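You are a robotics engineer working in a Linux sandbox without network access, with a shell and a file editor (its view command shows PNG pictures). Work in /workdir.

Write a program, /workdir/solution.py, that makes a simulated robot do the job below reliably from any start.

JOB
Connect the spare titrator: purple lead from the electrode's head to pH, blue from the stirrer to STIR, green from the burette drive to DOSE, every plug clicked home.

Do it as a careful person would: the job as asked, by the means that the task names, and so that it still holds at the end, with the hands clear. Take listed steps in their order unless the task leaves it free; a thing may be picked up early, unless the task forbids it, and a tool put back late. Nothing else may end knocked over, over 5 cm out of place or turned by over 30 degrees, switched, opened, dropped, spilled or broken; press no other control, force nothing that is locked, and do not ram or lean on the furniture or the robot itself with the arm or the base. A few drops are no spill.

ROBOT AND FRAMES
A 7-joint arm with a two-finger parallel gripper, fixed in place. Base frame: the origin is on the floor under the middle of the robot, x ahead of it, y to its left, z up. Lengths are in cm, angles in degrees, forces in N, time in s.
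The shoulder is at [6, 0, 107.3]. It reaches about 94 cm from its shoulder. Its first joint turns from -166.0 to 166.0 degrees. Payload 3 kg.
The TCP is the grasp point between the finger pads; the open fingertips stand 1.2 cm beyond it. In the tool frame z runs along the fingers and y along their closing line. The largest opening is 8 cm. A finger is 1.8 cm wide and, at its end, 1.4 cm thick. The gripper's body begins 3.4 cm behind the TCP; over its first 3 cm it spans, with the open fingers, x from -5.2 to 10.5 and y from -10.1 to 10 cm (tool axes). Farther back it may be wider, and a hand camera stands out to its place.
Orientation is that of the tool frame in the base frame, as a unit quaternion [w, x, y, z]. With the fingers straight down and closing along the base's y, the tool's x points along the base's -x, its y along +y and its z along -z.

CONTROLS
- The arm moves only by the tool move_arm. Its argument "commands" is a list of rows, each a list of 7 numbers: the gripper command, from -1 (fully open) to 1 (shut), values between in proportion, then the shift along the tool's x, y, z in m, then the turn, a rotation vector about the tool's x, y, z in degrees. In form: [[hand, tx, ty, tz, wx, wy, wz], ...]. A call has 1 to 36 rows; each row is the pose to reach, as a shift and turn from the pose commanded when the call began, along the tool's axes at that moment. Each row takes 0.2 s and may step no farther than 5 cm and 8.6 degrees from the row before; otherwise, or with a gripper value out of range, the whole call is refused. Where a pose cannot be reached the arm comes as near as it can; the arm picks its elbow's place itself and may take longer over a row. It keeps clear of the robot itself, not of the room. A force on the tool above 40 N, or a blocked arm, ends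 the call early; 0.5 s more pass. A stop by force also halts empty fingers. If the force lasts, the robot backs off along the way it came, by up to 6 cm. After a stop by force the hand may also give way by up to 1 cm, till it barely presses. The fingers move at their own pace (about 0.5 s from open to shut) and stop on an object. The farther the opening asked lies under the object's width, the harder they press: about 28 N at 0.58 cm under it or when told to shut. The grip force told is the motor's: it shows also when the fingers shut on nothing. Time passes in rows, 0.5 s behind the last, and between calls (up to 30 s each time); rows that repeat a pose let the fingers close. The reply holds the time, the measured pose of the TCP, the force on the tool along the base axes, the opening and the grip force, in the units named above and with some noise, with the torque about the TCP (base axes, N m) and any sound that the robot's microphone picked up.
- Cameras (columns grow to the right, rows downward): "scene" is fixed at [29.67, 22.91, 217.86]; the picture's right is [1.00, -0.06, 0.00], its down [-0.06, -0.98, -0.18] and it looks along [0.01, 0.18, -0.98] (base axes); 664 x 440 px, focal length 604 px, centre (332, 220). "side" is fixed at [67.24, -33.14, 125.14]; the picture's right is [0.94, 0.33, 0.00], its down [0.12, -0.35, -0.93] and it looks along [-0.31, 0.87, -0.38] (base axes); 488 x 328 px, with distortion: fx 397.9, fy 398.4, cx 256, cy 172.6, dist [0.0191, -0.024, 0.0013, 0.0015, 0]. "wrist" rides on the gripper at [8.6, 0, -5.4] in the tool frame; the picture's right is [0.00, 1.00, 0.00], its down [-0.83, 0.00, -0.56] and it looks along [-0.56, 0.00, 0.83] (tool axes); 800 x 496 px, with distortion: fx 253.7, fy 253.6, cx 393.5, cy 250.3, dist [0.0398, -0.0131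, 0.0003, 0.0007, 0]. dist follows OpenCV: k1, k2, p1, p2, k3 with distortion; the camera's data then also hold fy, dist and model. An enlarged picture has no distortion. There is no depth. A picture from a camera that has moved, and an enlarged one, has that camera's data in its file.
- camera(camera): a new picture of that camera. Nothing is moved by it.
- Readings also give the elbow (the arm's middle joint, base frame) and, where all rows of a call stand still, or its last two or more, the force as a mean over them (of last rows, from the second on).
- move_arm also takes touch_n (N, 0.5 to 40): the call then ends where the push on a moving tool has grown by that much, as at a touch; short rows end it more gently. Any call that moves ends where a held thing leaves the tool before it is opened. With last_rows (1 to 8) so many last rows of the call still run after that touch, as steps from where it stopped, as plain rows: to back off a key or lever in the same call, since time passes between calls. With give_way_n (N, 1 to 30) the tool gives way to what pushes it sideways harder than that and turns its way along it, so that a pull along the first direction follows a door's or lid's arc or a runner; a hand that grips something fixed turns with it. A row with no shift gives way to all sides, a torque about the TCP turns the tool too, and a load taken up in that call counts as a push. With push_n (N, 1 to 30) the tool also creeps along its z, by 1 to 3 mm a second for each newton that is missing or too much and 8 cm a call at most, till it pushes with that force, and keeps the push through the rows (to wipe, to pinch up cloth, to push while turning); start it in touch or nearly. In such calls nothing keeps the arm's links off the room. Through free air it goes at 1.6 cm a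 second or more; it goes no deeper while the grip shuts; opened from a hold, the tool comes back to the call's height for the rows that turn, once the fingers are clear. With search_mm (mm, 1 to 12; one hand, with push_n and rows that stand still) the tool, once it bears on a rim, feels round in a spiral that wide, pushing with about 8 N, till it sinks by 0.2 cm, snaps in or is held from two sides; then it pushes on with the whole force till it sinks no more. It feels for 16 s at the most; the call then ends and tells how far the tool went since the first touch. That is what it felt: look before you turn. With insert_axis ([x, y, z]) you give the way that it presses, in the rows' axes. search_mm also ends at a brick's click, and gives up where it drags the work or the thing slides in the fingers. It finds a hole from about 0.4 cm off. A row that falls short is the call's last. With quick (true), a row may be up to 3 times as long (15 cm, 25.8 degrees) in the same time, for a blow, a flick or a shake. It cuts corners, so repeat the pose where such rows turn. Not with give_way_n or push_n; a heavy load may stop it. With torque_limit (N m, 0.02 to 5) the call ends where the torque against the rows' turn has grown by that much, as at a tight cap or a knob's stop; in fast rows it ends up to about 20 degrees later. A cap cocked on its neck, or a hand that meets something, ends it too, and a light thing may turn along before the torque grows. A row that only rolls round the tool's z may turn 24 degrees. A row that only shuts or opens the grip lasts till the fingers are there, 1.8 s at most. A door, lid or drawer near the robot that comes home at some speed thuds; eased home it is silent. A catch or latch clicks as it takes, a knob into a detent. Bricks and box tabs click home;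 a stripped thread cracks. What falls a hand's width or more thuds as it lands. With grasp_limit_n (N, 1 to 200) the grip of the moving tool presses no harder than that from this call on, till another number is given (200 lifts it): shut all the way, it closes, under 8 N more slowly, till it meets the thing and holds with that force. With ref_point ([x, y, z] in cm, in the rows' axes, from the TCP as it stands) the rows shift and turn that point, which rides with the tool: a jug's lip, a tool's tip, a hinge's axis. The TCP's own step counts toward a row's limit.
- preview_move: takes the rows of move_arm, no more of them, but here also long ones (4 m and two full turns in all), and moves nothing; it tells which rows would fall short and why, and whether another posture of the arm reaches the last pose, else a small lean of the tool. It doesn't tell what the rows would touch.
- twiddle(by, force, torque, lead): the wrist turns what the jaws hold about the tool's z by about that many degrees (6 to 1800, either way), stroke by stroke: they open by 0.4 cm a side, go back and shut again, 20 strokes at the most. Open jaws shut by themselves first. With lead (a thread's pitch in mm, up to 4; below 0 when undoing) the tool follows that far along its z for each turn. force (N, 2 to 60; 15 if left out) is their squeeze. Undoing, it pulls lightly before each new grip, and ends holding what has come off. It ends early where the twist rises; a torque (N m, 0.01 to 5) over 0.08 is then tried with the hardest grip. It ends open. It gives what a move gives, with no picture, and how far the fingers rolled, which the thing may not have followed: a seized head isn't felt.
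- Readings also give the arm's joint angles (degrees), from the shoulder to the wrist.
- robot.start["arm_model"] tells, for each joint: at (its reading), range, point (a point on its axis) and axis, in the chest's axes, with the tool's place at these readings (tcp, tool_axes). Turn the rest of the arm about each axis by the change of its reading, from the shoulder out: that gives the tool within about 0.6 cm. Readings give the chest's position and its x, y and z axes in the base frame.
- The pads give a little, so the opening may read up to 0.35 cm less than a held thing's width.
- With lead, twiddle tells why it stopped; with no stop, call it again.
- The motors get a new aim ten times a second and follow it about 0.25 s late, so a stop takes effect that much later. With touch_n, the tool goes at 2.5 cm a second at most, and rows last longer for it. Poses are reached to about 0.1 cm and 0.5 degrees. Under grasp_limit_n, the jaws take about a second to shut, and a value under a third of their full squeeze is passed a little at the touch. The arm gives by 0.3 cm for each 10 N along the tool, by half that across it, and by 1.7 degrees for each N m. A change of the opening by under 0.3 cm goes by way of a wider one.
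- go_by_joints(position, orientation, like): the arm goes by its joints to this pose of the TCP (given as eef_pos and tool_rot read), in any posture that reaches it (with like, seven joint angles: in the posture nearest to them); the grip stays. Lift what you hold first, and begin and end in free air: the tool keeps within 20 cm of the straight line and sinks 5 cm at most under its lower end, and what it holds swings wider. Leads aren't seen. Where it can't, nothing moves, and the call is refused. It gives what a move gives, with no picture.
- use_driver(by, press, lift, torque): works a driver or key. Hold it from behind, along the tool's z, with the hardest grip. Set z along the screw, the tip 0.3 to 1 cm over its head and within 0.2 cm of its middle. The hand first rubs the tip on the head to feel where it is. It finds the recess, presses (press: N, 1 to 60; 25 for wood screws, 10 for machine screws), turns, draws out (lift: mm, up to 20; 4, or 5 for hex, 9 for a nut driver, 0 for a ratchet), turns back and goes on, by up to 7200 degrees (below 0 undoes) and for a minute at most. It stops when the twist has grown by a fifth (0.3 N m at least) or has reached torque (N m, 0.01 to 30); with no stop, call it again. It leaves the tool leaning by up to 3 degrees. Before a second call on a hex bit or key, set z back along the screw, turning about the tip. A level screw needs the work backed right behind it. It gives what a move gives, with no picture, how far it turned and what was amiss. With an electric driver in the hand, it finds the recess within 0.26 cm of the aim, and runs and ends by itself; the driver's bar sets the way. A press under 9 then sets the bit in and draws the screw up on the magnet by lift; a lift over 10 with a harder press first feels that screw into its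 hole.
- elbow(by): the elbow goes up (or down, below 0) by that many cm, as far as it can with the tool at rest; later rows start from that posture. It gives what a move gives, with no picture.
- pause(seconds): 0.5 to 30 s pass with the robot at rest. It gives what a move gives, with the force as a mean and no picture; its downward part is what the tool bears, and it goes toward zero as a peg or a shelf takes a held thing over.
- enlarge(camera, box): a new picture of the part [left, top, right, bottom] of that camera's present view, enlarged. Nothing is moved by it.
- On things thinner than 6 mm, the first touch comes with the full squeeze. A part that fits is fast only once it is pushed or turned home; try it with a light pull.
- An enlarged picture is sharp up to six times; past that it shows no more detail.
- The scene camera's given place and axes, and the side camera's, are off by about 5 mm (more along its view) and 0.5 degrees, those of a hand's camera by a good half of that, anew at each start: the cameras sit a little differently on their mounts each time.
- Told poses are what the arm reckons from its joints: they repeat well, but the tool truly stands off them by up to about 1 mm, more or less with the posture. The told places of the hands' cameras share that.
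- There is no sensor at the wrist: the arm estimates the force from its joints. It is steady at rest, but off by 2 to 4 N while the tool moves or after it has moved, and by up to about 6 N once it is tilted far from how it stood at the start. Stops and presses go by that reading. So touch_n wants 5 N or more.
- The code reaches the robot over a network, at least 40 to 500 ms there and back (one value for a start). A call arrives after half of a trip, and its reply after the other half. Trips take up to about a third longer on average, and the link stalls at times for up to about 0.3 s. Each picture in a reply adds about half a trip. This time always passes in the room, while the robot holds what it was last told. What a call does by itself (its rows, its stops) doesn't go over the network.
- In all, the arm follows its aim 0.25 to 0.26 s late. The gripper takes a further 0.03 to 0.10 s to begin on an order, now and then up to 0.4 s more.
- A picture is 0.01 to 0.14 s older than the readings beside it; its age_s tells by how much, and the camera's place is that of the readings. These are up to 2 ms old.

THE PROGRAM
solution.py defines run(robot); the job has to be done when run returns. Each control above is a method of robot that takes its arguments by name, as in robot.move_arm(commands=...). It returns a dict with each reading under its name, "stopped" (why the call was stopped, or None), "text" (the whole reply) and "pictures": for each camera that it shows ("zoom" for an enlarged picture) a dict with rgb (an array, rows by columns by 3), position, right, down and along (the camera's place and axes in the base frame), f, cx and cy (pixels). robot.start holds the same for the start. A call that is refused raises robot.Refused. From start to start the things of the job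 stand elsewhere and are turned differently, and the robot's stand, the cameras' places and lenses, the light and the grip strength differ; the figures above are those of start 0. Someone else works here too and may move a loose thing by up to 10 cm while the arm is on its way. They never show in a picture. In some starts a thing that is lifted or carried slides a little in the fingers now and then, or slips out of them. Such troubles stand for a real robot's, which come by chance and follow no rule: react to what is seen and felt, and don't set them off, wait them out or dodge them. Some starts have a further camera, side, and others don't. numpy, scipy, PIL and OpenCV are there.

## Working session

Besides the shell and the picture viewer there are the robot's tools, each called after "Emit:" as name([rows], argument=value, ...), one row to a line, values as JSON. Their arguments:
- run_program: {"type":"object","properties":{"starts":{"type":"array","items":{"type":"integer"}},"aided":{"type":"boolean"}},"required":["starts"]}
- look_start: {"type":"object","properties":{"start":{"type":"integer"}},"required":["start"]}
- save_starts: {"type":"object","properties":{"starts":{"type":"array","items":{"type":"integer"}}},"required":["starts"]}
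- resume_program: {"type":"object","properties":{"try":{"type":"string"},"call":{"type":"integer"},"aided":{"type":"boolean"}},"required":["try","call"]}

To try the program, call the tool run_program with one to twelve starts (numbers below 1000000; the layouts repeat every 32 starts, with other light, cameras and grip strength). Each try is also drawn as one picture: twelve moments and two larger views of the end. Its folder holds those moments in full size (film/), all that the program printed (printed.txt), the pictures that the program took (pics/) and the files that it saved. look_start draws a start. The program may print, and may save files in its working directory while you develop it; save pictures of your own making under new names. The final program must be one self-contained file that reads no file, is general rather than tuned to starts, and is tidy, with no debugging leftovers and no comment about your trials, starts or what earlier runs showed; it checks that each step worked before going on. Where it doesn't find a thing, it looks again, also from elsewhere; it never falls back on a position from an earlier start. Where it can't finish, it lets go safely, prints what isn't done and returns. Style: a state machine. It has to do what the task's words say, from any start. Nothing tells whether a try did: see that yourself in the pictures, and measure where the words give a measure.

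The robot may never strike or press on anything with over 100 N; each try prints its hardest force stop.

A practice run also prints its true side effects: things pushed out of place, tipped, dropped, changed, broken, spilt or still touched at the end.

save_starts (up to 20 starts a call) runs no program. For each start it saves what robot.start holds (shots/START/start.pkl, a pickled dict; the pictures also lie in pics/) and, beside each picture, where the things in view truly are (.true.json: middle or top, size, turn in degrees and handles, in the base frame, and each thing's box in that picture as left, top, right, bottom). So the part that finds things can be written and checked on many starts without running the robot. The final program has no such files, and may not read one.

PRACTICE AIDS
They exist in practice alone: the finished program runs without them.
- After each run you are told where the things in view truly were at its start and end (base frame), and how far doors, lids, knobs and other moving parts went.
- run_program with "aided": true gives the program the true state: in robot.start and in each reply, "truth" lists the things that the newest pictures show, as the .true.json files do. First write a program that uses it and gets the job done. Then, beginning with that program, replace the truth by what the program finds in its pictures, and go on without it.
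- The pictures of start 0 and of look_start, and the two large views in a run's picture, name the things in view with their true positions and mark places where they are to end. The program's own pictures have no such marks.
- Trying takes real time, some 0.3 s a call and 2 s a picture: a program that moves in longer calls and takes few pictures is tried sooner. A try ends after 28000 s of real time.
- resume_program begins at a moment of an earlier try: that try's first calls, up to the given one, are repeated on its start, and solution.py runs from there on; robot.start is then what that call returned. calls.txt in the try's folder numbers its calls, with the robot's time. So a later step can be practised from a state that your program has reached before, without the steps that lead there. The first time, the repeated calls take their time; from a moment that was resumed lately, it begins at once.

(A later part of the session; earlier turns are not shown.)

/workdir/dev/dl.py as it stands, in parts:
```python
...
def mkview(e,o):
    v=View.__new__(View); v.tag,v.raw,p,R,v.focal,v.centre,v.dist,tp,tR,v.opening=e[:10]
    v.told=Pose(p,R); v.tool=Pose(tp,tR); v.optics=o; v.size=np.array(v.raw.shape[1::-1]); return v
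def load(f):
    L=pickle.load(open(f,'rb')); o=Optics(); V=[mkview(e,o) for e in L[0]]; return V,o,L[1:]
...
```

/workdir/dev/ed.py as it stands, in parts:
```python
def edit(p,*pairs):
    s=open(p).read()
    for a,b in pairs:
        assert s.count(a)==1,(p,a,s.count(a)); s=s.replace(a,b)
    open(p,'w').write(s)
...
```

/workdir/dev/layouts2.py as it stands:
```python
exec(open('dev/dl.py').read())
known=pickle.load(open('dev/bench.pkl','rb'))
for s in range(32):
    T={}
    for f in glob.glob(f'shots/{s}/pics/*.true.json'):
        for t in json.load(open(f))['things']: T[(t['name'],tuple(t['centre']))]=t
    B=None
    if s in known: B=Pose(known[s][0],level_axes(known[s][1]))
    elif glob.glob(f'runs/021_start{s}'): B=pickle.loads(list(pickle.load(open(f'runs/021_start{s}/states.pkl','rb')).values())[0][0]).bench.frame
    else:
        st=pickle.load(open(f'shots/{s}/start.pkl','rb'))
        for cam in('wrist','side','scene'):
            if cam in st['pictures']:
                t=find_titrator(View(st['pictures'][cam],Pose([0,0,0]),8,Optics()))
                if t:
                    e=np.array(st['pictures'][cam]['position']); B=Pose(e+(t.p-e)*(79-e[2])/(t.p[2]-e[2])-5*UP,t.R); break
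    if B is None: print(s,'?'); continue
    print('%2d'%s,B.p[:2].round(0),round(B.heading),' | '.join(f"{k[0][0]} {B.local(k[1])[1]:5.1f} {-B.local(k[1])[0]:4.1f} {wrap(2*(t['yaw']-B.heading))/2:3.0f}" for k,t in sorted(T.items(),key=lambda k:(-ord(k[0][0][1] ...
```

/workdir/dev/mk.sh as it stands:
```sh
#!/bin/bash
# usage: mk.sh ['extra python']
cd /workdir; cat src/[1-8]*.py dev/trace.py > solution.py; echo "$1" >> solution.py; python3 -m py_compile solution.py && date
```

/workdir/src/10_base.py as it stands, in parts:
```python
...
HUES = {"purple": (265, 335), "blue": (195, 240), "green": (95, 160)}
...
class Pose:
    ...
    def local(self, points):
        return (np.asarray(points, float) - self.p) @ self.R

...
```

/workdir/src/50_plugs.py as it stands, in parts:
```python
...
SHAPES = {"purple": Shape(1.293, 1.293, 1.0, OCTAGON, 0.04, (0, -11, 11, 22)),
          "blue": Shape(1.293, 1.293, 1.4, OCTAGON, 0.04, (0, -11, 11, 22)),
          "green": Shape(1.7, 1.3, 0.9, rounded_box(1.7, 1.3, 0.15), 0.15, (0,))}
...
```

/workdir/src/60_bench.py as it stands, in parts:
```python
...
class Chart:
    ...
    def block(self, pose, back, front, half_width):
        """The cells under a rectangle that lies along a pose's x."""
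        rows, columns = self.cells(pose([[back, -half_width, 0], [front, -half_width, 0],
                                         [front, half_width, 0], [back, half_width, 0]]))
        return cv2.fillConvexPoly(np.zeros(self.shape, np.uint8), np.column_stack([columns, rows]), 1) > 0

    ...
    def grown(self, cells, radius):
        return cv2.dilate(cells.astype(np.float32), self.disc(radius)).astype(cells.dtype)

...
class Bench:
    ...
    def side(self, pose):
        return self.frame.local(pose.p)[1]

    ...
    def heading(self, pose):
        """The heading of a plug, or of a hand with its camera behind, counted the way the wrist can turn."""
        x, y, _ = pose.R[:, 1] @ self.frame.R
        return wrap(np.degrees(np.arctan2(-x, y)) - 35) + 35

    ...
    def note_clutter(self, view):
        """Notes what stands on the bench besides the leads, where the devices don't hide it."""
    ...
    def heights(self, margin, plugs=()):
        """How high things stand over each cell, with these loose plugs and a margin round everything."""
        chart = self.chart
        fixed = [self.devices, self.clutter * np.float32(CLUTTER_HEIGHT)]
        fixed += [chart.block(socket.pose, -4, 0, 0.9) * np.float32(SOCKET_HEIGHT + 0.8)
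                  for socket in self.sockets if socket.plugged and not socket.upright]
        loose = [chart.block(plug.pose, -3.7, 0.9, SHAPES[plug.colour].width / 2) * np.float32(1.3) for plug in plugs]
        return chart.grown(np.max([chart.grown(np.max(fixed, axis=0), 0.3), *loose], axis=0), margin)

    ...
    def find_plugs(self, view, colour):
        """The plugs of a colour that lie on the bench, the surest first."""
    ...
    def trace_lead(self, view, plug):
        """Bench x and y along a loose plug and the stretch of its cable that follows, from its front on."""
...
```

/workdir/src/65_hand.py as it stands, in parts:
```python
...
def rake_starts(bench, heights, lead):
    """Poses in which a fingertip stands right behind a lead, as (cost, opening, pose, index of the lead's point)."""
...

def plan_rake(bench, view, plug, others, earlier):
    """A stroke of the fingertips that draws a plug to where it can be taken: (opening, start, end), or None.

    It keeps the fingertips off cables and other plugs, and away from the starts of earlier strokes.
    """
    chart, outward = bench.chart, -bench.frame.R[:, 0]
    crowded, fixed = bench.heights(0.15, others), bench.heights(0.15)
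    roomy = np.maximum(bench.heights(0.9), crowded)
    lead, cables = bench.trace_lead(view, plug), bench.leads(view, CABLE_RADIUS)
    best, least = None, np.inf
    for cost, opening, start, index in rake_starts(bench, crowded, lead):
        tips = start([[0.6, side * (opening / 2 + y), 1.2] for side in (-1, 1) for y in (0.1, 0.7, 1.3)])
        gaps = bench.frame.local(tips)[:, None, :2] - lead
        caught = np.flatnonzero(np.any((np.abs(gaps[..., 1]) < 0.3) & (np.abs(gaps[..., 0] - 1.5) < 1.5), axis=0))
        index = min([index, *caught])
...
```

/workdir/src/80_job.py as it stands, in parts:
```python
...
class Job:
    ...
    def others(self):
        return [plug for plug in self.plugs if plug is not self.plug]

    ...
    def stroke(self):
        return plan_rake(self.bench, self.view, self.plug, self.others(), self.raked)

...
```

View /workdir/view/a.png

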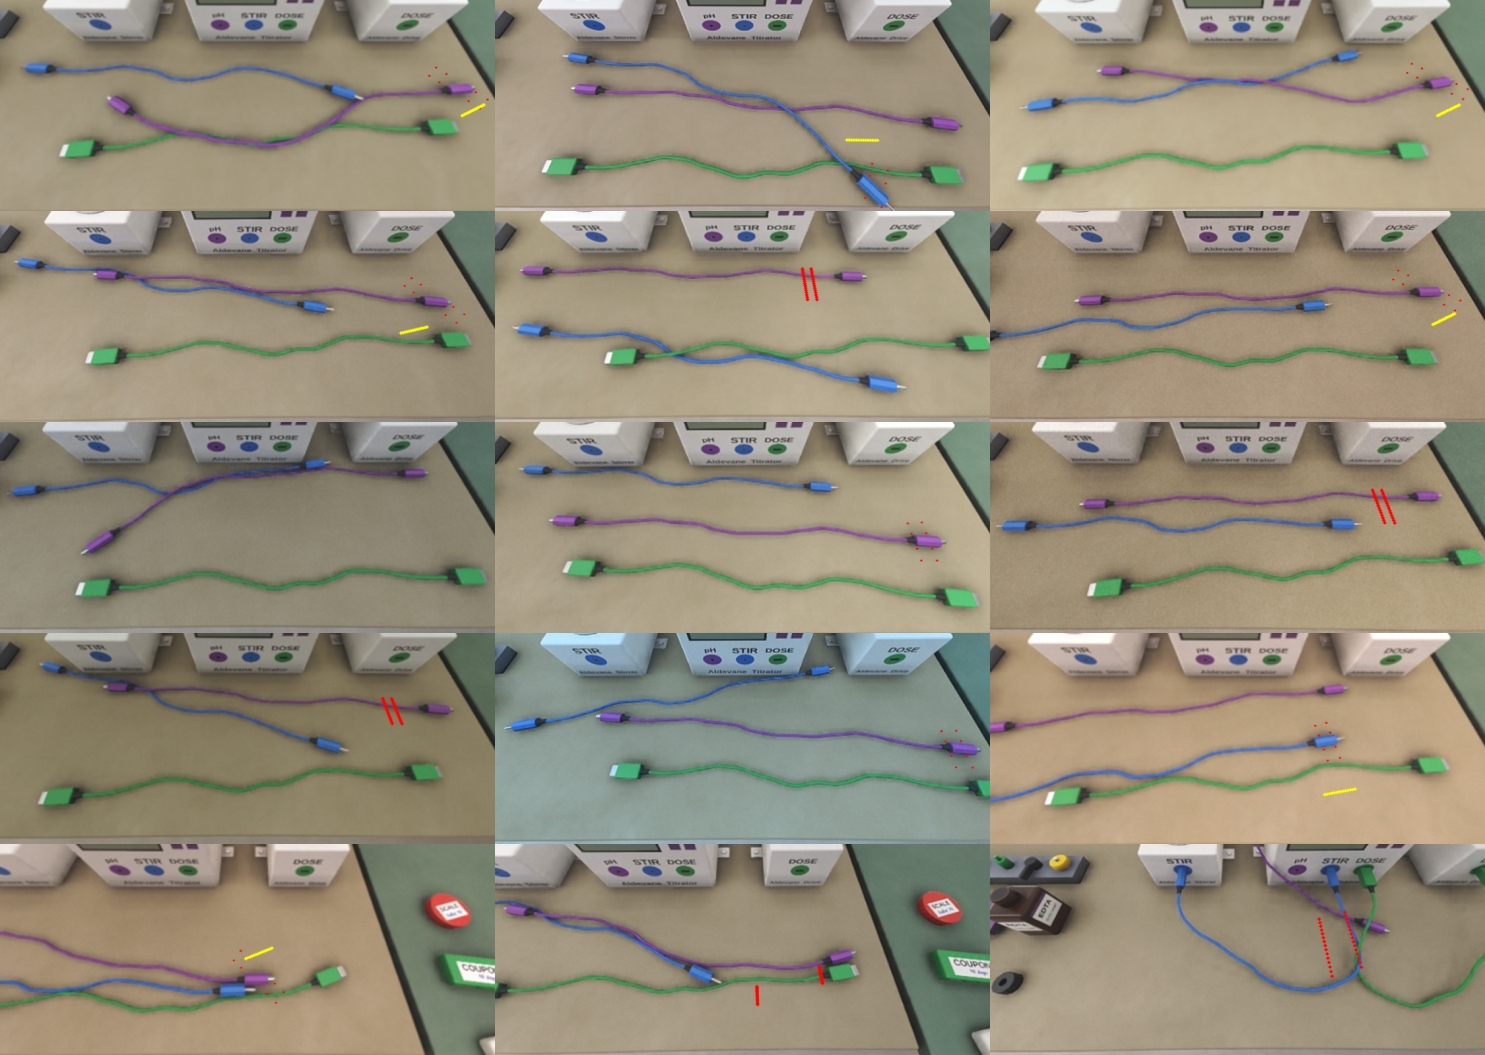

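```bash
cd /workdir && cat > dev/t_r7.py <<'E'
exec(open('dev/dl.py').read())
r,c=sys.argv[1].split(':'); c=int(c); d=glob.glob(f'runs/{r}')[0]; S=pickle.load(open(d+'/states.pkl','rb')); L=pickle.load(open(d+'/log.pkl','rb'))[0]
job=pickle.loads(S[max(k for k in S if k<=c)][0]); b=job.bench
v=[mkview(e,job.arm.optics) for e in L if e[0].startswith('locate') and int(e[0].split('#')[1])<=c][-1]
b.note_clutter(v)
P=[p for col in HUES for p in b.find_plugs(v,col)]
def B(p): q=b.frame.local(p.p); return 'u%.1f v%.1f h%.0f'%(q[1],-q[0],b.heading(p))
for p in P: print(p.colour,B(p.pose))
p=min((p for p in P if p.colour=='purple'),key=lambda p:b.side(p.pose))
lead=b.trace_lead(v,p); print(lead[::2].round(1).tolist())
for m in (0.15,0):
  print([(round(c,1),o,B(q),i) for c,o,q,i in rake_starts(b,b.heights(m,[q for q in P if q is not p]),lead)])
E
python3 dev/t_r7.py 021_start7:17; grep -n -A6 "^rake" runs/021_start7/trace.txt | head -30 | cut -c1-200; python3 dev/layouts2.py 2>/dev/null | head -40
```

```text
purple u-27.8 v2.2 h-89
purple u21.1 v13.3 h129
blue u-12.3 v0.4 h-82
blue u35.2 v5.2 h97
green u19.7 v17.7 h92
green u-28.3 v16.4 h-89
[[-2.2, -27.8], [-2.2, -26.8], [-2.2, -25.8], [-2.2, -24.8], [-2.3, -23.8], [-2.3, -22.8], [-2.2, -21.8], [-2.1, -20.8], [-2.0, -19.8], [-1.9, -18.8], [-1.8, -17.8], [-1.6, -16.8], [-1.4, -15.8], [-1.2, -14.9], [-1.1, -13.9], [-1.1, -12.9], [-1.2, -11.9], [-1.4, -10.9], [-1.5, -9.9], [-1.6, -8.9], [-1.8, -7.9], [-1.9, -6.9], [-2.0, -5.9], [-2.1, -4.9], [-2.2, -3.9], [-2.3, -2.9]]
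[]
[(1.5, 0.0, 'u-14.9 v0.5 h0', 26)]
9:rake @19 pH u-27.74 v2.21 z0.65 h-89
10-     plan_rake plug u-27.74 v2.21 z0.65 h-89 -> op 7.6 u-27.09 v2.77 z1.48 h-15 => u-27.09 v10.77 z1.48 h-15
11-   #20 t27 move 10 u-27.15 v2.71 z10.54 h-15 F [-4, 1, 5] w 7.59 [24, 40, 4, 110, 3, -3, -7]  stopped in row 10: the force on the tool passed its limit at 40 N (the readings are from after the stop
12-locate @20 pH 
13-   #21 t29 move 9 u-13.92 v9.94 z26.86 h-0 F [0, -1, 1] w 7.59 [32, 16, 6, 108, -2, 57, -6]   
14-     plan_rake plug u-27.72 v2.19 z0.65 h-89 -> op 7.6 u-17.37 v2.77 z1.48 h15 => u-17.37 v10.77 z1.48 h15
15:rake @22 pH u-27.72 v2.19 z0.65 h-89
16-     plan_rake plug u-27.72 v2.19 z0.65 h-89 -> op 7.6 u-17.37 v2.77 z1.48 h15 => u-17.37 v10.77 z1.48 h15
17-   #23 t34 move 10 u-17.38 v2.68 z10.58 h15 F [0, 0, 2] w 7.52 [12, 40, 26, 112, 20, 2, -53]  stopped in row 10: the force on the tool passed its limit at 40 N (the readings are from after the stop
18-locate @23 pH 
19-   #24 t37 move 9 u-14.16 v9.86 z27.00 h-0 F [0, 2, 1] w 7.56 [28, 16, 9, 107, -3, 58, -6]   
20-     plan_rake plug u-27.73 v2.21 z0.65 h-89 -> op 7.6 u-27.08 v2.78 z1.48 h-15 => u-27.08 v10.78 z1.48 h-15
21:rake @25 pH u-27.73 v2.21 z0.65 h-89
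22-     plan_rake plug u-27.73 v2.21 z0.65 h-89 -> op 7.6 u-27.08 v2.78 z1.48 h-15 => u-27.08 v10.78 z1.48 h-15
23-   #26 t41 move 10 u-27.01 v2.74 z10.71 h-15 F [0, 2, 4] w 7.56 [24, 40, 4, 110, -1, -3, -4]  stopped in row 10: the force on the tool passed its limit at 42 N (the readings are from after the stop
24-locate @26 pH 
25-   #27 t44 move 9 u-13.95 v9.89 z26.73 h-0 F [0, 1, 0] w 7.56 [28, 16, 10, 108, -3, 57, -6]   
26-     plan_rake plug u-27.72 v2.19 z0.65 h-89 -> op 7.6 u-27.06 v2.82 z1.48 h-15 => u-27.06 v10.82 z1.48 h-15
27:rake @28 pH u-27.72 v2.19 z0.65 h-89
28-     plan_rake plug u-27.72 v2.19 z0.65 h-89 -> op 7.6 u-27.06 v2.82 z1.48 h-15 => u-27.06 v10.82 z1.48 h-15
29-   #29 t48 move 10 u-27.09 v2.67 z10.50 h-14 F [-3, 1, 4] w 7.56 [22, 40, 5, 110, -2, -2, -4]  stopped in row 10: the force on the tool passed its limit at 40 N (the readings are from after the sto
30-locate @29 pH 
31-   #30 t51 move 9 u-13.82 v9.92 z26.97 h-0 F [-1, 1, 0] w 7.56 [27, 15, 11, 108, -4, 57, -5]   
32-     plan_rake plug u-27.74 v2.25 z0.65 h-90 -> op 7.6 u-27.09 v2.80 z1.48 h-15 => u-27.09 v10.80 z1.48 h-15
33:rake @31 pH u-27.74 v2.25 z0.65 h-90
34-     plan_rake plug u-27.74 v2.25 z0.65 h-90 -> op 7.6 u-27.09 v2.80 z1.48 h-15 => u-27.09 v10.80 z1.48 h-15
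35-   #32 t55 move 10 u-27.15 v2.71 z6.13 h-15 F [-1, 1, 3] w 7.56 [22, 46, 4, 107, -3, -6, -3]  stopped in row 10: the force on the tool passed its limit at 40 N (the readings are from after the stop
36-locate @32 pH 
37-   #33 t58 move 10 u-13.89 v9.92 z26.94 h-0 F [0, 0, 1] w 7.56 [26, 16, 12, 108, -4, 58, -5]   
38-     plan_rake plug u-27.69 v2.23 z0.65 h-89 -> op 0.0 u-15.74 v0.61 z1.49 h0 => u-15.74 v10.61 z1.49 h0
 0 [45. 54.] 45 p  29.2 13.1   1 | p -18.8  4.2  10 | g  18.2 14.7   5 | g -26.4 10.4   5 | b  31.0  7.9   2 | b -14.1  9.5  -2
 1 [38. 54.] 45 p  18.2 10.3 -28 | p -28.7  8.1   6 | g  21.1 15.5   3 | g -23.7 12.9   3 | b  32.1  4.9  -4 | b -12.7  8.7 -19
 2 [46. 54.] 45 p  22.5  8.3  -5 | p -26.2 12.8  -6 | g  21.6 17.6  -1 | g -23.3 18.4  -1 | b  26.0  3.3  -9 | b -14.8 20.0 -45
 3 [53. 54.] 45 p  19.8  5.2  -1 | p -28.7  7.0  10 | g  24.0 17.9   3 | g -20.8 15.6   3 | b  27.9 10.2   9 | b -16.8  2.6  13
 4 [46. 47.] 45 p  22.2  3.9  -5 | p -26.6  8.3  -5 | g  18.4 15.1   2 | g -26.5 13.5   2 | b  35.4  1.7 -10 | b  -9.4  9.1 -10
 5 [42. 43.] 45 p  32.7  3.4  -2 | p -16.3  4.6  -2 | g  15.3 15.5   2 | g -29.5 13.9   2 | b  28.8 12.1  -8 | b -16.2 18.3  -8
 6 [52. 54.] 45 p  21.6  8.1   1 | p -27.3  6.9   1 | g  22.8 15.8   1 | g -22.1 15.3   1 | b  34.6 12.9   5 | b -10.6  9.0   5
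 7 [53. 54.] 45 p  19.8 12.4  39 | p -26.1  2.3   1 | g  18.1 17.7   2 | g -26.8 16.5   2 | b  33.8  5.2   7 | b -10.9  0.7   8
 8 [42. 36.] 45 p  24.7  9.0  -4 | p -24.1 11.9  -4 | g  19.9 14.8  -4 | g -24.8 18.1  -4 | b  33.3  0.7  -4 | b -12.0  4.1  -4
 9 [49. 50.] 45 p  21.2  6.2  -1 | p -27.2 11.7   2 | g  28.2  4.3   0 | g -16.6  1.8   2 | b  18.6 13.5   9 | b -25.7  3.0  12
10 [65. 11.] 0 p  20.8  7.2   2 | p -28.1  5.8   2 | g  15.3 17.6   5 | g -29.4 14.0   5 | b  30.6 10.3   0 | b -14.8 10.0   0
11 [60.  1.] 0 p  20.9  3.0  -3 | p -28.0  6.4  -4 | g  22.8 17.5   3 | g -22.1 15.0   3 | b  32.8 -0.7 -16 | b -10.8 11.8 -16
12 [49. 50.] 45 p  19.7  7.5  -5 | p -29.1 11.7  -5 | g  15.0 14.7  -2 | g -29.9 16.4  -2 | b  31.7  8.4  11 | b -12.7 -0.5  11
13 [49. 50.] 45 p  33.8  8.5   7 | p -14.7  2.8   7 | g  20.3 16.8   4 | g -24.4 13.4   4 | b  32.8 17.7   9 | b -12.0 10.5   9
14 [61. 11.] 0 p  26.6 14.5  15 | p -21.2  4.3  12 | g  16.8 18.3  16 | g -27.5 17.9  -6 | b  33.4 11.7   9 | b -11.5 14.1   2
15 [42. 43.] 45 p  19.2  3.2  -4 | p -29.6  6.4  -4 | g  22.2 17.1  -2 | g -22.7 18.6  -2 | b  30.2 13.1   3 | b -15.1 10.4   3
16 [65.  1.] 0 p  23.3  6.4   9 | p -25.4  6.7  -3 | g  23.2 16.8   0 | g -21.7 16.6   0 | b  33.2  4.5  11 | b -12.0  4.3  -5
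17 [39. 54.] 45 p  22.5  2.6  -6 | p -25.6  6.0   3 | g  20.5 16.8   5 | g -24.3 13.0   5 | b  34.0  5.0   3 | b -11.0  2.6   2
18 ?
19 [39. 54.] 45 p  32.1 12.7  -0 | p -15.5  5.0   4 | g  19.3 18.2  -0 | g -25.5 18.1  -0 | b  31.8  4.2  -6 | b -13.1 11.1  -3
20 ?
21 [49. 43.] 45 p  28.2 16.2  14 | p -19.1  3.8  14 | g  19.8 18.0   6 | g -24.9 13.0   6 | b  35.1  1.9 -10 | b  -9.6  9.2  -9
22 [38. 54.] 45 p  21.1  4.4 -14 | p -27.8  8.0  -1 | g  21.6 17.8   3 | g -23.2 15.5   3 | b  32.4 11.7  15 | b -11.3 -0.0   9
23 [49. 57.] 45 p  24.6  6.1   3 | p -24.3  3.4   3 | g  16.0 16.7   6 | g -28.6 11.8   6 | b  32.4  8.5  -1 | b -13.0  9.3  -1
24 [42. 57.] 45 p  30.6  7.4  -2 | p -18.3  8.7  -2 | g  16.5 17.4   7 | g -28.1 12.2   7 | b  34.2 12.1   0 | b -11.2 12.3  -1
25 [28. 50.] 45 p  31.3  8.1   2 | p -17.6  6.5   2 | g  18.2 13.9  -6 | g -26.5 18.3  -6 | b  33.0  2.0   0 | b -12.4  2.1   0
26 [55. 11.] 0 p  34.2  1.5  -8 | p -14.3  8.2  -8 | g  18.2 16.5   3 | g -26.6 14.3   3 | b  32.8  6.2  -8 | b -12.2 12.2  -8
27 [70.  6.] 0 p  31.3  6.9   0 | p -17.7  6.5   0 | g  18.7 14.7  -1 | g -26.2 15.5   1 | b  29.2 19.4   8 | b -15.5 12.6   0
28 [70. 16.] 0 p  19.8  8.3  -0 | p -29.1  9.9  -2 | g  22.8 16.8   2 | g -22.1 15.1   2 | b  33.2 14.4   8 | b  -9.4  1.6  40
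29 [35. 50.] 45 p  26.2 13.8  33 | p -20.7  7.7  10 | g  20.2 18.5   4 | g -24.6 15.2   4 | b  37.0 14.2   6 | b  -7.6 10.4  -8
30 [75. 11.] 0 p  19.5  6.6   5 | p -29.3  2.6   5 | g  20.4 16.7   2 | g -24.5 15.0   2 | b  27.5 13.0   5 | b -17.7  9.3   5
31 [71.  1.] 0 p  25.6 10.1   4 | p -23.2  6.8   4 | g  18.8 16.7   5 | g -25.8 11.2   7 | b  30.3 14.3   2 | b -15.1 13.3  -4
```

```bash
cd /workdir && cat dev/ed.py && python3 - <<'E'
exec(open('dev/ed.py').read())
edit('src/60_bench.py',[('''        """How high things stand over each cell, with these loose plugs and a margin round everything."""''','''        """How high things stand over each cell, with a margin round these loose plugs and a wider one round the rest."""'''),
('''        return chart.grown(np.max([chart.grown(np.max(fixed, axis=0), 0.3), *loose], axis=0), margin)''',
'''        return np.max([chart.grown(np.max(fixed, axis=0), margin + 0.3), *(chart.grown(p, max(margin, 0)) for p in loose)], axis=0)''')])
edit('src/65_hand.py',[('def plan_rake(bench, view, plug, others, earlier):','def plan_rake(bench, view, plug, others, earlier, margin):'),
('crowded, fixed = bench.heights(0.15, others), bench.heights(0.15)','crowded, fixed = bench.heights(margin, others), bench.heights(margin)')])
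edit('src/80_job.py',[('''        return plan_rake(self.bench, self.view, self.plug, self.others(), self.raked)''',
'''        strokes = (plan_rake(self.bench, self.view, self.plug, self.others(), self.raked, margin) for margin in (0.15, -0.15))
        return next(filter(None, strokes), None)''')])
E
python3 dev/t_rake.py 021_start7:17; dev/mk.sh
```

```text
def edit(p,*pairs):
    s=open(p).read()
    for a,b in pairs:
        assert s.count(a)==1,(p,a,s.count(a)); s=s.replace(a,b)
    open(p,'w').write(s)
def cut(p,a,b,new):
    s=open(p).read(); i=s.index(a); j=s.index(b,i) if b else len(s); open(p,'w').write(s[:i]+new+s[j:])
021_start7:17 locate purple u-27.8 v2.2 h-89  3.7s
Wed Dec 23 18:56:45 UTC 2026Traceback (most recent call last):
  File "<stdin>", line 2, in <module>
  File "<string>", line 4, in edit
TypeError: count() argument 1 must be str, not tuple
```

```bash
cd /workdir && python3 - <<'E'
exec(open('dev/ed.py').read())
edit('src/60_bench.py',('''        """How high things stand over each cell, with these loose plugs and a margin round everything."""''','''        """How high things stand over each cell, with a margin round these loose plugs and a wider one round the rest."""'''),
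('''        return chart.grown(np.max([chart.grown(np.max(fixed, axis=0), 0.3), *loose], axis=0), margin)''',
'''        return np.maximum(chart.grown(np.max(fixed, axis=0), margin + 0.3), chart.grown(np.max(loose, axis=0), max(margin, 0)))'''),
('''        loose = [chart.block(plug.pose, -3.7, 0.9, SHAPES[plug.colour].width / 2) * np.float32(1.3) for plug in plugs]
''','''        loose = [np.zeros_like(self.devices)]
        loose += [chart.block(plug.pose, -3.7, 0.9, SHAPES[plug.colour].width / 2) * np.float32(1.3) for plug in plugs]
'''))
edit('src/65_hand.py',('def plan_rake(bench, view, plug, others, earlier):','def plan_rake(bench, view, plug, others, earlier, margin):'),
('crowded, fixed = bench.heights(0.15, others), bench.heights(0.15)','crowded, fixed = bench.heights(margin, others), bench.heights(margin)'))
edit('src/80_job.py',('''        return plan_rake(self.bench, self.view, self.plug, self.others(), self.raked)''',
'''        strokes = (plan_rake(self.bench, self.view, self.plug, self.others(), self.raked, margin) for margin in (0.15, -0.15))
        return next(filter(None, strokes), None)'''))
E
python3 dev/t_rake.py 021_start7:17; dev/mk.sh
```

```text
021_start7:17 rake purple u-27.8 v2.2 h-89 op 0.0 u-14.9 v0.5 h0 => u-14.9 v6.5 h0 0.9s
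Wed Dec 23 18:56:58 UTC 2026
```

Emit:
run_program(starts=[4,10,13,2,7,17,19,23,26,27,31,5], aided=true)

```text
start 4: the simulator could not run this start; take another

start 10: the simulator could not run this start; take another

start 13: the simulator could not run this start; take another

start 2: the program ran to its end; ended at 347 s after 214 calls; force stops 0; side effects: none; picture: runs/024_start2/film.png
truly, at the start (base frame, cm): green lead middle [33.6, 40.7, 74.3]; green plug middle [17.8, 56.7, 74.6], turned 44.0 degrees; green plug middle [49.0, 24.4, 74.6], turned -136.0 degrees; blue lead middle [36.4, 50.7, 74.4]; blue plug middle [24.8, 70.0, 74.7], turned 36.0 degrees; blue plug middle [41.8, 29.3, 74.7], turned -180.0 degrees; purple lead middle [39.6, 45.3, 74.3]; purple plug middle [23.7, 64.0, 74.7], turned 40.0 degrees; purple plug middle [55.0, 26.3, 74.7], turned -141.0 degrees
truly, at the end (base frame, cm): green lead middle [46.2, 35.0, 76.5]; green plug middle [47.9, 49.3, 79.0], turned -45.0 degrees; green plug middle [60.3, 36.9, 79.0], turned -45.0 degrees; blue lead middle [33.5, 66.8, 81.5]; blue plug middle [20.9, 77.7, 75.2], turned -106.0 degrees; blue plug middle [41.6, 52.3, 74.9], turned 6.0 degrees; purple lead middle [36.1, 63.2, 84.3]; purple plug middle [33.4, 73.7, 94.5], turned 4.0 degrees; purple plug middle [40.8, 56.4, 79.0], turned -45.0 degrees; green case middle [67.4, 13.6, 74.8], turned -51.0 degrees; tin middle [73.4, 19.7, 74.8], turned -30.0 degrees
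truly, parts that move: mailer left inner wall turns from 90 (shut) to 0 (open) degrees: 0 at the start, 0 to 0 on the way, 0 at the end; mailer left wall top turns from 90 (shut) to 0 (open) degrees: 0 at the start, 0 to 0 on the way, 0 at the end; mailer left outer wall turns from 90 (shut) to 0 (open) degrees: 0 at the start, 0 to 0 on the way, 0 at the end; mailer left front ear turns from 90 (shut) to 0 (open) degrees: -0 at the start, -0 to -0 on the way, -0 at the end; mailer left back ear turns from 90 (shut) to 0 (open) degrees: 0 at the start, 0 to 0 on the way, 0 at the end
Not done: the blue lead isn't home in the stirrer.
Not done: the blue lead isn't home in STIR.
 | pH@15 mvb@24 mvg@39 OK | head@64 OK | rrer@85 loc loc loc | STIR@105 loc loc loc | rive@125 OK | DOSE@145 OK ins che che che che ins | rrer@173 loc loc loc | STIR@193 loc loc loc ins fin cpu 103 plugged [1, 1, 0, 0, 1, 1]

start 7: the program ran to its end; ended at 383 s after 195 calls; force stops 0; side effects: none; picture: runs/024_start7/film.png
truly, at the start (base frame, cm): green lead middle [43.7, 39.0, 74.3]; green plug middle [27.2, 54.3, 74.6], turned 47.0 degrees; green plug middle [59.8, 23.4, 74.6], turned -133.0 degrees; blue lead middle [42.1, 59.6, 74.3]; blue plug middle [25.0, 74.3, 74.7], turned 52.0 degrees; blue plug middle [59.8, 45.8, 74.7], turned -127.0 degrees; purple lead middle [51.4, 50.1, 74.4]; purple plug middle [29.8, 59.2, 74.7], turned 84.0 degrees; purple plug middle [69.4, 33.9, 74.7], turned -134.0 degrees
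truly, at the end (base frame, cm): green lead middle [53.2, 35.1, 76.5]; green plug middle [55.0, 49.3, 79.0], turned -45.0 degrees; green plug middle [67.4, 36.9, 79.0], turned -45.0 degrees; blue lead middle [35.9, 53.2, 76.6]; blue plug middle [35.7, 69.0, 79.0], turned -45.0 degrees; blue plug middle [51.6, 53.0, 79.0], turned -45.0 degrees; purple lead middle [40.9, 65.3, 85.9]; purple plug middle [40.5, 73.8, 94.5], turned -81.0 degrees; purple plug middle [47.9, 56.4, 79.0], turned -45.0 degrees; green case middle [74.5, 13.7, 74.8], turned -51.0 degrees; tin middle [80.5, 19.7, 74.8], turned -30.0 degrees
truly, parts that move: mailer left inner wall turns from 90 (shut) to 0 (open) degrees: 0 at the start, 0 to 0 on the way, 0 at the end; mailer left wall top turns from 90 (shut) to 0 (open) degrees: 0 at the start, 0 to 0 on the way, 0 at the end; mailer left outer wall turns from 90 (shut) to 0 (open) degrees: 0 at the start, 0 to 0 on the way, 0 at the end; mailer left front ear turns from 90 (shut) to 0 (open) degrees: -0 at the start, -0 to -0 on the way, -0 at the end; mailer left back ear turns from 90 (shut) to 0 (open) degrees: 0 at the start, 0 to 0 on the way, 0 at the end
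 | pH@15 rakp@17 rakp@24 OK | head@48 OK | rrer@69 mvb@78 OK | STIR@103 rakb@105 mvb@119 OK | rive@144 OK | DOSE@163 OK END cpu 82 plugged [1, 1, 1, 1, 1, 1]

start 17: the program ran to its end; ended at 444 s after 246 calls; force stops 0; side effects: none; picture: runs/024_start17/film.png
truly, at the start (base frame, cm): green lead middle [29.7, 42.6, 74.3]; green plug middle [12.4, 56.9, 74.6], turned 50.0 degrees; green plug middle [46.8, 28.0, 74.6], turned -130.0 degrees; blue lead middle [27.8, 59.6, 74.3]; blue plug middle [11.2, 74.8, 74.7], turned 48.0 degrees; blue plug middle [44.7, 44.7, 74.7], turned -133.0 degrees; purple lead middle [35.7, 49.2, 74.4]; purple plug middle [21.0, 68.4, 74.7], turned 39.0 degrees; purple plug middle [52.6, 32.0, 74.7], turned -132.0 degrees
truly, at the end (base frame, cm): green lead middle [37.7, 38.2, 76.3]; green plug middle [40.8, 49.3, 79.0], turned -45.0 degrees; green plug middle [53.2, 36.9, 79.0], turned -45.0 degrees; blue lead middle [24.5, 52.2, 76.4]; blue plug middle [21.6, 68.9, 79.0], turned -45.0 degrees; blue plug middle [37.5, 53.0, 79.0], turned -45.0 degrees; purple lead middle [26.6, 64.9, 85.7]; purple plug middle [26.4, 73.7, 94.5], turned -3.0 degrees; purple plug middle [33.8, 56.4, 79.0], turned -45.0 degrees; green case middle [60.3, 13.6, 74.8], turned -51.0 degrees; tin middle [66.3, 19.7, 74.8], turned -30.0 degrees
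truly, parts that move: mailer left inner wall turns from 90 (shut) to 0 (open) degrees: 0 at the start, 0 to 0 on the way, 0 at the end; mailer left wall top turns from 90 (shut) to 0 (open) degrees: 0 at the start, 0 to 0 on the way, 0 at the end; mailer left outer wall turns from 90 (shut) to 0 (open) degrees: 0 at the start, 0 to 0 on the way, 0 at the end; mailer left front ear turns from 90 (shut) to 0 (open) degrees: -0 at the start, -0 to -0 on the way, -0 at the end; mailer left back ear turns from 90 (shut) to 0 (open) degrees: 0 at the start, 0 to 0 on the way, 0 at the end
 | pH@15 mvg@24 rakp@32 mvp@46 OK | head@72 rakp@74 rakp@81 mvp@95 OK(#120 short;#121 short;JOINTS) | rrer@124 mvb@133 OK | STIR@159 mvb@168 OK | rive@194 OK | DOSE@214 OK END cpu 91 plugged [1, 1, 1, 1, 1, 1]

start 19: the program ran to its end; ended at 336 s after 192 calls; force stops 0; side effects: none; picture: runs/024_start19/film.png
truly, at the start (base frame, cm): green lead middle [28.2, 39.0, 74.3]; green plug middle [12.2, 54.6, 74.6], turned 45.0 degrees; green plug middle [44.0, 23.0, 74.6], turned -135.0 degrees; blue lead middle [27.1, 55.3, 74.4]; blue plug middle [13.3, 73.3, 74.7], turned 39.0 degrees; blue plug middle [40.2, 36.7, 74.7], turned -138.0 degrees; purple lead middle [26.2, 52.7, 74.3]; purple plug middle [7.0, 67.5, 74.7], turned 45.0 degrees; purple plug middle [46.2, 39.3, 74.7], turned -131.0 degrees
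truly, at the end (base frame, cm): green lead middle [39.1, 35.0, 76.5]; green plug middle [40.8, 49.3, 79.0], turned -45.0 degrees; green plug middle [53.2, 36.9, 79.0], turned -45.0 degrees; blue lead middle [23.4, 56.2, 76.9]; blue plug middle [21.5, 69.0, 79.0], turned -46.0 degrees; blue plug middle [37.5, 53.0, 79.0], turned 134.0 degrees; purple lead middle [27.2, 64.1, 84.5]; purple plug middle [26.4, 73.8, 94.5], turned -49.0 degrees; purple plug middle [33.8, 56.4, 79.0], turned -45.0 degrees; green case middle [60.3, 13.6, 74.8], turned -51.0 degrees; tin middle [66.3, 19.7, 74.8], turned -30.0 degrees
truly, parts that move: mailer left inner wall turns from 90 (shut) to 0 (open) degrees: 0 at the start, 0 to 0 on the way, 0 at the end; mailer left wall top turns from 90 (shut) to 0 (open) degrees: 0 at the start, 0 to 0 on the way, 0 at the end; mailer left outer wall turns from 90 (shut) to 0 (open) degrees: 0 at the start, 0 to 0 on the way, 0 at the end; mailer left front ear turns from 90 (shut) to 0 (open) degrees: -0 at the start, -0 to -0 on the way, -0 at the end; mailer left back ear turns from 90 (shut) to 0 (open) degrees: 0 at the start, 0 to 0 on the way, 0 at the end
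 | pH@15 mvb@24 rakp@32 mvp@46 OK | head@72 loc mea gra car aim INS rel(#90 the arm was blocked (arm near the robot's body); the commanded) che | rrer@93 rakb@95 OK | STIR@120 OK | rive@139 OK | DOSE@159 OK END cpu 83 plugged [1, 1, 1, 1, 1, 1]

start 23: the simulator could not run this start; take another

start 26: the program ran to its end; ended at 412 s after 177 calls; force stops 0; side effects: none; picture: runs/024_start26/film.png
truly, at the start (base frame, cm): green lead middle [40.0, 6.8, 74.3]; green plug middle [38.8, 29.2, 74.6], turned 3.0 degrees; green plug middle [40.9, -15.6, 74.6], turned -177.0 degrees; blue lead middle [46.3, 21.3, 74.3]; blue plug middle [49.1, 43.8, 74.7], turned -8.0 degrees; blue plug middle [43.1, -1.2, 74.7], turned 172.0 degrees; purple lead middle [50.6, 20.9, 74.3]; purple plug middle [53.8, 45.2, 74.7], turned -8.0 degrees; purple plug middle [47.0, -3.3, 74.7], turned 172.0 degrees
truly, at the end (base frame, cm): green lead middle [43.5, 0.2, 76.3]; green plug middle [53.8, 6.0, 79.0], turned -90.0 degrees; green plug middle [53.7, -11.5, 79.0], turned -91.0 degrees; blue lead middle [44.3, 19.4, 76.6]; blue plug middle [54.0, 33.5, 79.0], turned -90.0 degrees; blue plug middle [54.0, 11.0, 79.0], turned -90.0 degrees; purple lead middle [54.8, 26.9, 85.9]; purple plug middle [60.8, 33.5, 94.5], turned -141.0 degrees; purple plug middle [53.8, 16.0, 79.0], turned -90.0 degrees; green case middle [42.3, -33.0, 74.8], turned -96.0 degrees; tin middle [50.8, -33.0, 74.8], turned -75.0 degrees
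truly, parts that move: mailer left inner wall turns from 90 (shut) to 0 (open) degrees: 0 at the start, 0 to 0 on the way, 0 at the end; mailer left wall top turns from 90 (shut) to 0 (open) degrees: 0 at the start, 0 to 0 on the way, 0 at the end; mailer left outer wall turns from 90 (shut) to 0 (open) degrees: 0 at the start, 0 to 0 on the way, 0 at the end; mailer left back ear turns from 90 (shut) to 0 (open) degrees: 0 at the start, 0 to 0 on the way, 0 at the end
 | pH@15 mvp@24 OK | head@50 rakp@52 rakb@59 OK | rrer@85 OK | STIR@104 OK | rive@124 OK | DOSE@144 OK END cpu 104 plugged [1, 1, 1, 1, 1, 1]

start 27: the program ran to its end; ended at 324 s after 192 calls; force stops 0; side effects: none; picture: runs/024_start27/film.png
truly, at the start (base frame, cm): green lead middle [55.1, 2.3, 74.3]; green plug middle [55.6, 24.7, 74.6], turned -1.0 degrees; green plug middle [54.8, -20.2, 74.6], turned -179.0 degrees; blue lead middle [55.2, 13.0, 74.4]; blue plug middle [50.9, 35.2, 74.7], turned 8.0 degrees; blue plug middle [57.7, -9.5, 74.7], turned 180.0 degrees; purple lead middle [63.9, 12.8, 74.3]; purple plug middle [63.4, 37.3, 74.7], turned 0.0 degrees; purple plug middle [63.8, -11.7, 74.7], turned -180.0 degrees; white flask middle [48.9, -38.8, 74.9], turned -82.0 degrees
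truly, at the end (base frame, cm): green lead middle [58.7, -4.6, 76.4]; green plug middle [68.7, 1.0, 79.0], turned -91.0 degrees; green plug middle [68.7, -16.5, 79.0], turned -90.0 degrees; blue lead middle [59.1, 14.7, 76.4]; blue plug middle [69.0, 28.5, 79.0], turned -90.0 degrees; blue plug middle [69.0, 6.0, 79.0], turned -90.0 degrees; purple lead middle [69.9, 21.9, 86.0]; purple plug middle [75.8, 28.5, 94.5], turned -139.0 degrees; purple plug middle [68.8, 11.0, 79.0], turned -90.0 degrees; green case middle [57.3, -38.0, 74.8], turned -96.0 degrees; tin middle [65.8, -38.0, 74.8], turned -75.0 degrees
truly, parts that move: mailer left inner wall turns from 90 (shut) to 0 (open) degrees: 0 at the start, 0 to 0 on the way, 0 at the end; mailer left wall top turns from 90 (shut) to 0 (open) degrees: 0 at the start, 0 to 0 on the way, 0 at the end; mailer left outer wall turns from 90 (shut) to 0 (open) degrees: 0 at the start, 0 to 0 on the way, 0 at the end; mailer left front ear turns from 90 (shut) to 0 (open) degrees: -0 at the start, -0 to -0 on the way, -0 at the end; mailer left back ear turns from 90 (shut) to 0 (open) degrees: 0 at the start, 0 to 0 on the way, 0 at the end
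 | pH@15 mvb@24 mvp@39 OK | head@65 mvp@74 OK | rrer@101 OK | STIR@120 OK | rive@139 OK | DOSE@159 OK END cpu 86 plugged [1, 1, 1, 1, 1, 1]

start 31: the program did not end by itself; ended at 216 s after 156 calls; force stops 0; side effects: none; picture: runs/024_start31/film.png
truly, at the start (base frame, cm): green lead middle [57.2, -2.6, 74.3]; green plug middle [54.4, 19.7, 74.6], turned 5.0 degrees; green plug middle [59.9, -24.9, 74.6], turned -173.0 degrees; blue lead middle [57.9, 8.5, 74.3]; blue plug middle [56.8, 31.2, 74.7], turned 2.0 degrees; blue plug middle [57.8, -14.2, 74.7], turned 176.0 degrees; purple lead middle [62.9, 2.1, 74.3]; purple plug middle [61.0, 26.5, 74.7], turned 4.0 degrees; purple plug middle [64.3, -22.3, 74.7], turned -176.0 degrees
truly, at the end (base frame, cm): green lead middle [57.0, -2.7, 74.3]; green plug middle [54.3, 19.6, 74.6], turned 3.0 degrees; green plug middle [59.9, -25.0, 74.6], turned -169.0 degrees; blue lead middle [58.0, 12.3, 76.6]; blue plug middle [69.0, 23.5, 79.0], turned -90.0 degrees; blue plug middle [69.0, 1.0, 79.0], turned -89.0 degrees; purple lead middle [69.7, 16.7, 86.2]; purple plug middle [75.8, 23.5, 94.5], turned -177.0 degrees; purple plug middle [68.8, 6.0, 79.0], turned -90.0 degrees; green case middle [57.3, -43.0, 74.8], turned -96.0 degrees; tin middle [65.8, -43.0, 74.8], turned -75.0 degrees; white flask middle [48.9, -43.8, 74.9], turned -82.0 degrees; mailer left inner wall middle [58.3, -56.6, 74.1], turned to 0.0 degrees (shut 90.0, open 0.0); mailer left outer wall middle [58.3, -64.5, 74.1], turned to 0.0 degrees (shut 90.0, open 0.0); mailer left back ear middle [67.9, -65.8, 74.1], turned to 0.0 degrees (shut 90.0, open 0.0); mailer left front ear middle [48.6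, -65.8, 74.1], turned to -0.0 degrees (shut 90.0, open 0.0)
truly, parts that move: mailer left inner wall turns from 90 (shut) to 0 (open) degrees: 0 at the start, 0 to 0 on the way, 0 at the end; mailer left wall top turns from 90 (shut) to 0 (open) degrees: 0 at the start, 0 to 0 on the way, 0 at the end; mailer left outer wall turns from 90 (shut) to 0 (open) degrees: 0 at the start, 0 to 0 on the way, 0 at the end; mailer left back ear turns from 90 (shut) to 0 (open) degrees: 0 at the start, 0 to 0 on the way, 0 at the end; mailer left front ear turns from 90 (shut) to 0 (open) degrees: -0 at the start, -0 to -0 on the way, -0 at the end

start 5: the program ran to its end; ended at 356 s after 203 calls; force stops 0; side effects: none; picture: runs/024_start5/film.png
truly, at the start (base frame, cm): green lead middle [36.6, 28.1, 74.3]; green plug middle [20.1, 43.3, 74.7], turned 47.0 degrees; green plug middle [52.9, 12.7, 74.6], turned -133.0 degrees; blue lead middle [26.9, 37.2, 74.3]; blue plug middle [13.0, 55.2, 74.7], turned 37.0 degrees; blue plug middle [40.4, 19.0, 74.7], turned -143.0 degrees; purple lead middle [33.4, 46.5, 74.3]; purple plug middle [16.4, 64.1, 74.7], turned 43.0 degrees; purple plug middle [50.1, 28.6, 74.7], turned -137.0 degrees
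truly, at the end (base frame, cm): green lead middle [41.2, 27.5, 76.3]; green plug middle [44.4, 38.7, 79.0], turned -45.0 degrees; green plug middle [56.7, 26.3, 79.0], turned -45.0 degrees; blue lead middle [28.1, 41.6, 76.4]; blue plug middle [25.1, 58.3, 79.0], turned -45.0 degrees; blue plug middle [41.0, 42.4, 79.0], turned -44.0 degrees; purple lead middle [30.1, 53.6, 86.1]; purple plug middle [29.9, 63.1, 94.5], turned -151.0 degrees; purple plug middle [37.3, 45.8, 79.0], turned -45.0 degrees; green case middle [63.9, 3.1, 74.8], turned -51.0 degrees; tin middle [69.9, 9.1, 74.8], turned -30.0 degrees
truly, parts that move: mailer left inner wall turns from 90 (shut) to 0 (open) degrees: 0 at the start, 0 to 0 on the way, 0 at the end; mailer left wall top turns from 90 (shut) to 0 (open) degrees: 0 at the start, 0 to 0 on the way, 0 at the end; mailer left outer wall turns from 90 (shut) to 0 (open) degrees: 0 at the start, 0 to 0 on the way, 0 at the end; mailer left back ear turns from 90 (shut) to 0 (open) degrees: 0 at the start, 0 to 0 on the way, 0 at the end
 | pH@15 rakp@17 mvp@31 mvb@46 OK | head@72 mvp@81 OK | rrer@108 OK | STIR@128 OK | rive@148 OK | DOSE@168 OK END cpu 84 plugged [1, 1, 1, 1, 1, 1]
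```

```bash
cd /workdir && ls runs | grep 024; ls -la runs/024_start31 | head -20; cat runs/024_start31/printed.txt | tail -5; tail -8 runs/024_start31/trace.txt | cut -c1-200; tail -3 runs/024_start31/calls.txt | cut -c1-200; free -m; df -h /workdir | tail -1; du -sh runs
```

```text
024_start10
024_start13
024_start17
024_start19
024_start2
024_start23
024_start26
024_start27
024_start31
024_start4
024_start5
024_start7
total 1552
drwxr-xr-x  4 agent agent    4096 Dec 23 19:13 .
drwxr-xr-x 59 agent agent    4096 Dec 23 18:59 ..
-rw-r--r--  1 agent agent    3020 Jan  1  1970 calls.txt
drwxr-xr-x  2 agent agent    4096 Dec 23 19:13 film
-rw-r--r--  1 agent agent 1469970 Jan  1  1970 film.png
drwxr-xr-x  2 agent agent    4096 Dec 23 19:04 pics
-rw-r--r--  1 agent agent       0 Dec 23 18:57 printed.txt
-rw-r--r--  1 agent agent   79769 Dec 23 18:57 solution.py
-rw-r--r--  1 agent agent   14092 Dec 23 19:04 trace.txt
     fit_seated_plug blue [-0.02, -0.01, -0.0] [4.5, -0.8, 0.1]
choose @151 STIR 
locate @151 the burette drive 
   #152 t210 move 2 u-9.06 v10.01 z26.87 h0 F [1, 1, 1] w 2.8 [-41, 5, 33, 123, -3, 52, -6]   
measure @153 the burette drive green u-27.61 v10.02 z0.65 h-79
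   #154 t214 move 11 u-26.06 v10.29 z19.84 h-71 F [1, 1, 0] w 2.6 [-43, 17, 20, 119, -14, 42, 57]   
     fit_lying_plug u-27.51 v10.14 z0.64 h-79 dip 0.1 seen 1.00
grasp @155 the burette drive 
154 213.9 s move_arm
155 214.0 s enlarge
156 215.8 s move_arm
               total        used        free      shared  buff/cache   available
Mem:            3984         351        2996          13         869        3633
Swap:              0           0           0
/dev/vda        252G  8.9G   73G  11% /
7.4G	runs
```

```bash
cd /workdir && cat dev/show.py; sed -n 1,200p runs/024_start2/trace.txt | grep -v "^ *#" | cut -c1-170 | sed -n 1,90p
```

```text
exec(open('dev/dl.py').read())
V,o,T=load(sys.argv[1]+'/log.pkl'); cols=int(sys.argv[2]); k=float(sys.argv[3]); ims=[]
print(' '.join(f'{i}:{v.tag}' for i,v in enumerate(V)))
for a in sys.argv[4:]:
    for i,v in enumerate(V):
        if a==v.tag or a==str(i) or (':' in a and int(a.split(':')[0])<=i<int(a.split(':')[1])):
            im=cv2.resize(bgr(v)[::-1,::-1],None,fx=k,fy=k,interpolation=cv2.INTER_AREA if k<1 else cv2.INTER_CUBIC); cv2.putText(im,f'{i} {v.tag}',(4,16),0,0.55,(0,0,255),2); ims.append(im)
if ims: sheet(ims,cols)
search @0  
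survey @2  
choose @15  
locate @15 pH 
     plan_spot blue u-15.83 v20.89 z0.65 h-135 -> u-16.27 v14.83 z0.65 h-90
measure @17 pH blue u-15.83 v20.89 z0.65 h-135
     fit_lying_plug u-15.80 v20.95 z0.65 h-135 dip -0.0 seen 0.90
grasp @19 pH 
     fit_lying_plug u-15.75 v20.90 z0.80 h-135 dip 0.7 seen 0.98
lay_down @24 pH 
locate @30 pH 
     plan_spot green u-24.99 v18.45 z0.65 h-91 -> u-22.99 v16.41 z0.65 h-90
measure @32 pH green u-24.99 v18.45 z0.65 h-91
     fit_lying_plug u-25.04 v18.47 z0.65 h-91 dip -0.0 seen 0.96
grasp @34 pH 
     fit_lying_plug u-25.02 v18.48 z0.68 h-91 dip 0.7 seen 0.96
lay_down @39 pH 
locate @45 pH 
measure @47 pH purple u-27.88 v12.91 z0.65 h-97
     fit_lying_plug u-27.88 v13.01 z0.66 h-97 dip -0.0 seen 0.96
grasp @49 pH 
     fit_lying_plug u-27.81 v13.00 z0.83 h-97 dip 0.1 seen 0.94
carry @54 pH 
aim @55 pH 
     fit_held_plug [0.04, -0.02, -0.03] [-0.0, -0.4, -0.0]
     refit_socket [-0.03, -0.02, 0.04] [0.0, 0.0, 0.0]
insert @58 pH 
release @60 pH 
choose @62 pH 
check @62 pH 
     refit_socket [0.02, 0.01, 0.01] [0.0, 0.0, 0.0]
     fit_seated_plug purple [0.01, -0.01, 0.01] [-3.1, 0.7, 0.2]
choose @64 pH 
locate @64 the electrode's head 
measure @66 the electrode's head purple u20.60 v12.41 z0.65 h114
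     fit_lying_plug u20.52 v12.47 z0.65 h114 dip -0.0 seen 1.00
grasp @68 the electrode's head 
     fit_lying_plug u20.48 v12.45 z0.78 h114 dip 0.0 seen 0.94
carry @73 the electrode's head 
aim @74 the electrode's head 
     fit_held_plug [0.14, -0.03, 0.31] [-0.0, -5.0, -0.2]
     refit_socket [0.09, 0.0, 0.05] [0.0, 0.0, 0.0]
insert @77 the electrode's head 
release @80 the electrode's head 
choose @82 the electrode's head 
check @82 the electrode's head 
     refit_socket [0.01, -0.0, -0.05] [0.0, 0.0, 0.0]
     fit_seated_plug purple [-0.02, -0.01, -0.0] [-4.8, 0.8, -0.1]
choose @85 the electrode's head 
locate @85 the stirrer 
     plan_spot blue u35.66 v0.50 z0.65 h104 -> u35.54 v9.46 z0.65 h63
     plan_rake plug u35.66 v0.50 z0.65 h104 -> NONE
     plan_rake plug u35.66 v0.50 z0.65 h104 -> NONE
locate @95 the stirrer 
     plan_spot blue u35.66 v0.44 z0.64 h103 -> u36.54 v9.40 z0.65 h63
     plan_rake plug u35.66 v0.44 z0.64 h103 -> NONE
     plan_rake plug u35.66 v0.44 z0.64 h103 -> NONE
locate @105 the stirrer 
choose @105 the stirrer 
locate @105 STIR 
     plan_spot blue u0.33 v4.56 z0.65 h-126 -> u5.17 v10.09 z0.65 h-67
     plan_rake plug u0.33 v4.56 z0.65 h-126 -> NONE
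     plan_rake plug u0.33 v4.56 z0.65 h-126 -> NONE
     plan_spot blue u0.39 v4.54 z0.65 h-125 -> u5.23 v10.08 z0.65 h-67
     plan_rake plug u0.39 v4.54 z0.65 h-125 -> NONE
     plan_rake plug u0.39 v4.54 z0.65 h-125 -> NONE
     plan_spot blue u0.57 v4.47 z0.65 h-123 -> u3.39 v11.23 z0.65 h-74
     plan_rake plug u0.57 v4.47 z0.65 h-123 -> NONE
     plan_rake plug u0.57 v4.47 z0.65 h-123 -> NONE
locate @115 STIR 
     plan_spot blue u0.62 v4.44 z0.65 h-122 -> u3.46 v11.23 z0.65 h-74
     plan_rake plug u0.62 v4.44 z0.65 h-122 -> NONE
     plan_rake plug u0.62 v4.44 z0.65 h-122 -> NONE
     plan_spot blue u0.57 v4.45 z0.65 h-122 -> u3.40 v11.22 z0.65 h-73
     plan_rake plug u0.57 v4.45 z0.65 h-122 -> NONE
     plan_rake plug u0.57 v4.45 z0.65 h-122 -> NONE
     plan_spot blue u0.69 v4.38 z0.65 h-121 -> u5.66 v8.91 z0.65 h-62
     plan_rake plug u0.69 v4.38 z0.65 h-121 -> NONE
     plan_rake plug u0.69 v4.38 z0.65 h-121 -> NONE
     plan_spot blue u0.38 v4.53 z0.65 h-126 -> u5.23 v10.06 z0.65 h-67
     plan_rake plug u0.38 v4.53 z0.65 h-126 -> NONE
     plan_rake plug u0.38 v4.53 z0.65 h-126 -> NONE
locate @125 STIR 
choose @125 STIR 
locate @125 the burette drive 
measure @127 the burette drive green u-23.17 v16.28 z0.64 h-89
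     fit_lying_plug u-23.19 v16.27 z0.64 h-89 dip 0.2 seen 0.96
grasp @129 the burette drive 
     fit_lying_plug u-23.17 v16.29 z0.70 h-89 dip 0.6 seen 0.84
carry @134 the burette drive 
```

```bash
cd /workdir && python3 dev/show.py runs/024_start2 3 0.62 locate#17 locate#32 locate#47 locate#66 locate#87 locate#93 locate#107 locate#109 locate#175 | cut -c1-10
```

```text
0:search#2
```

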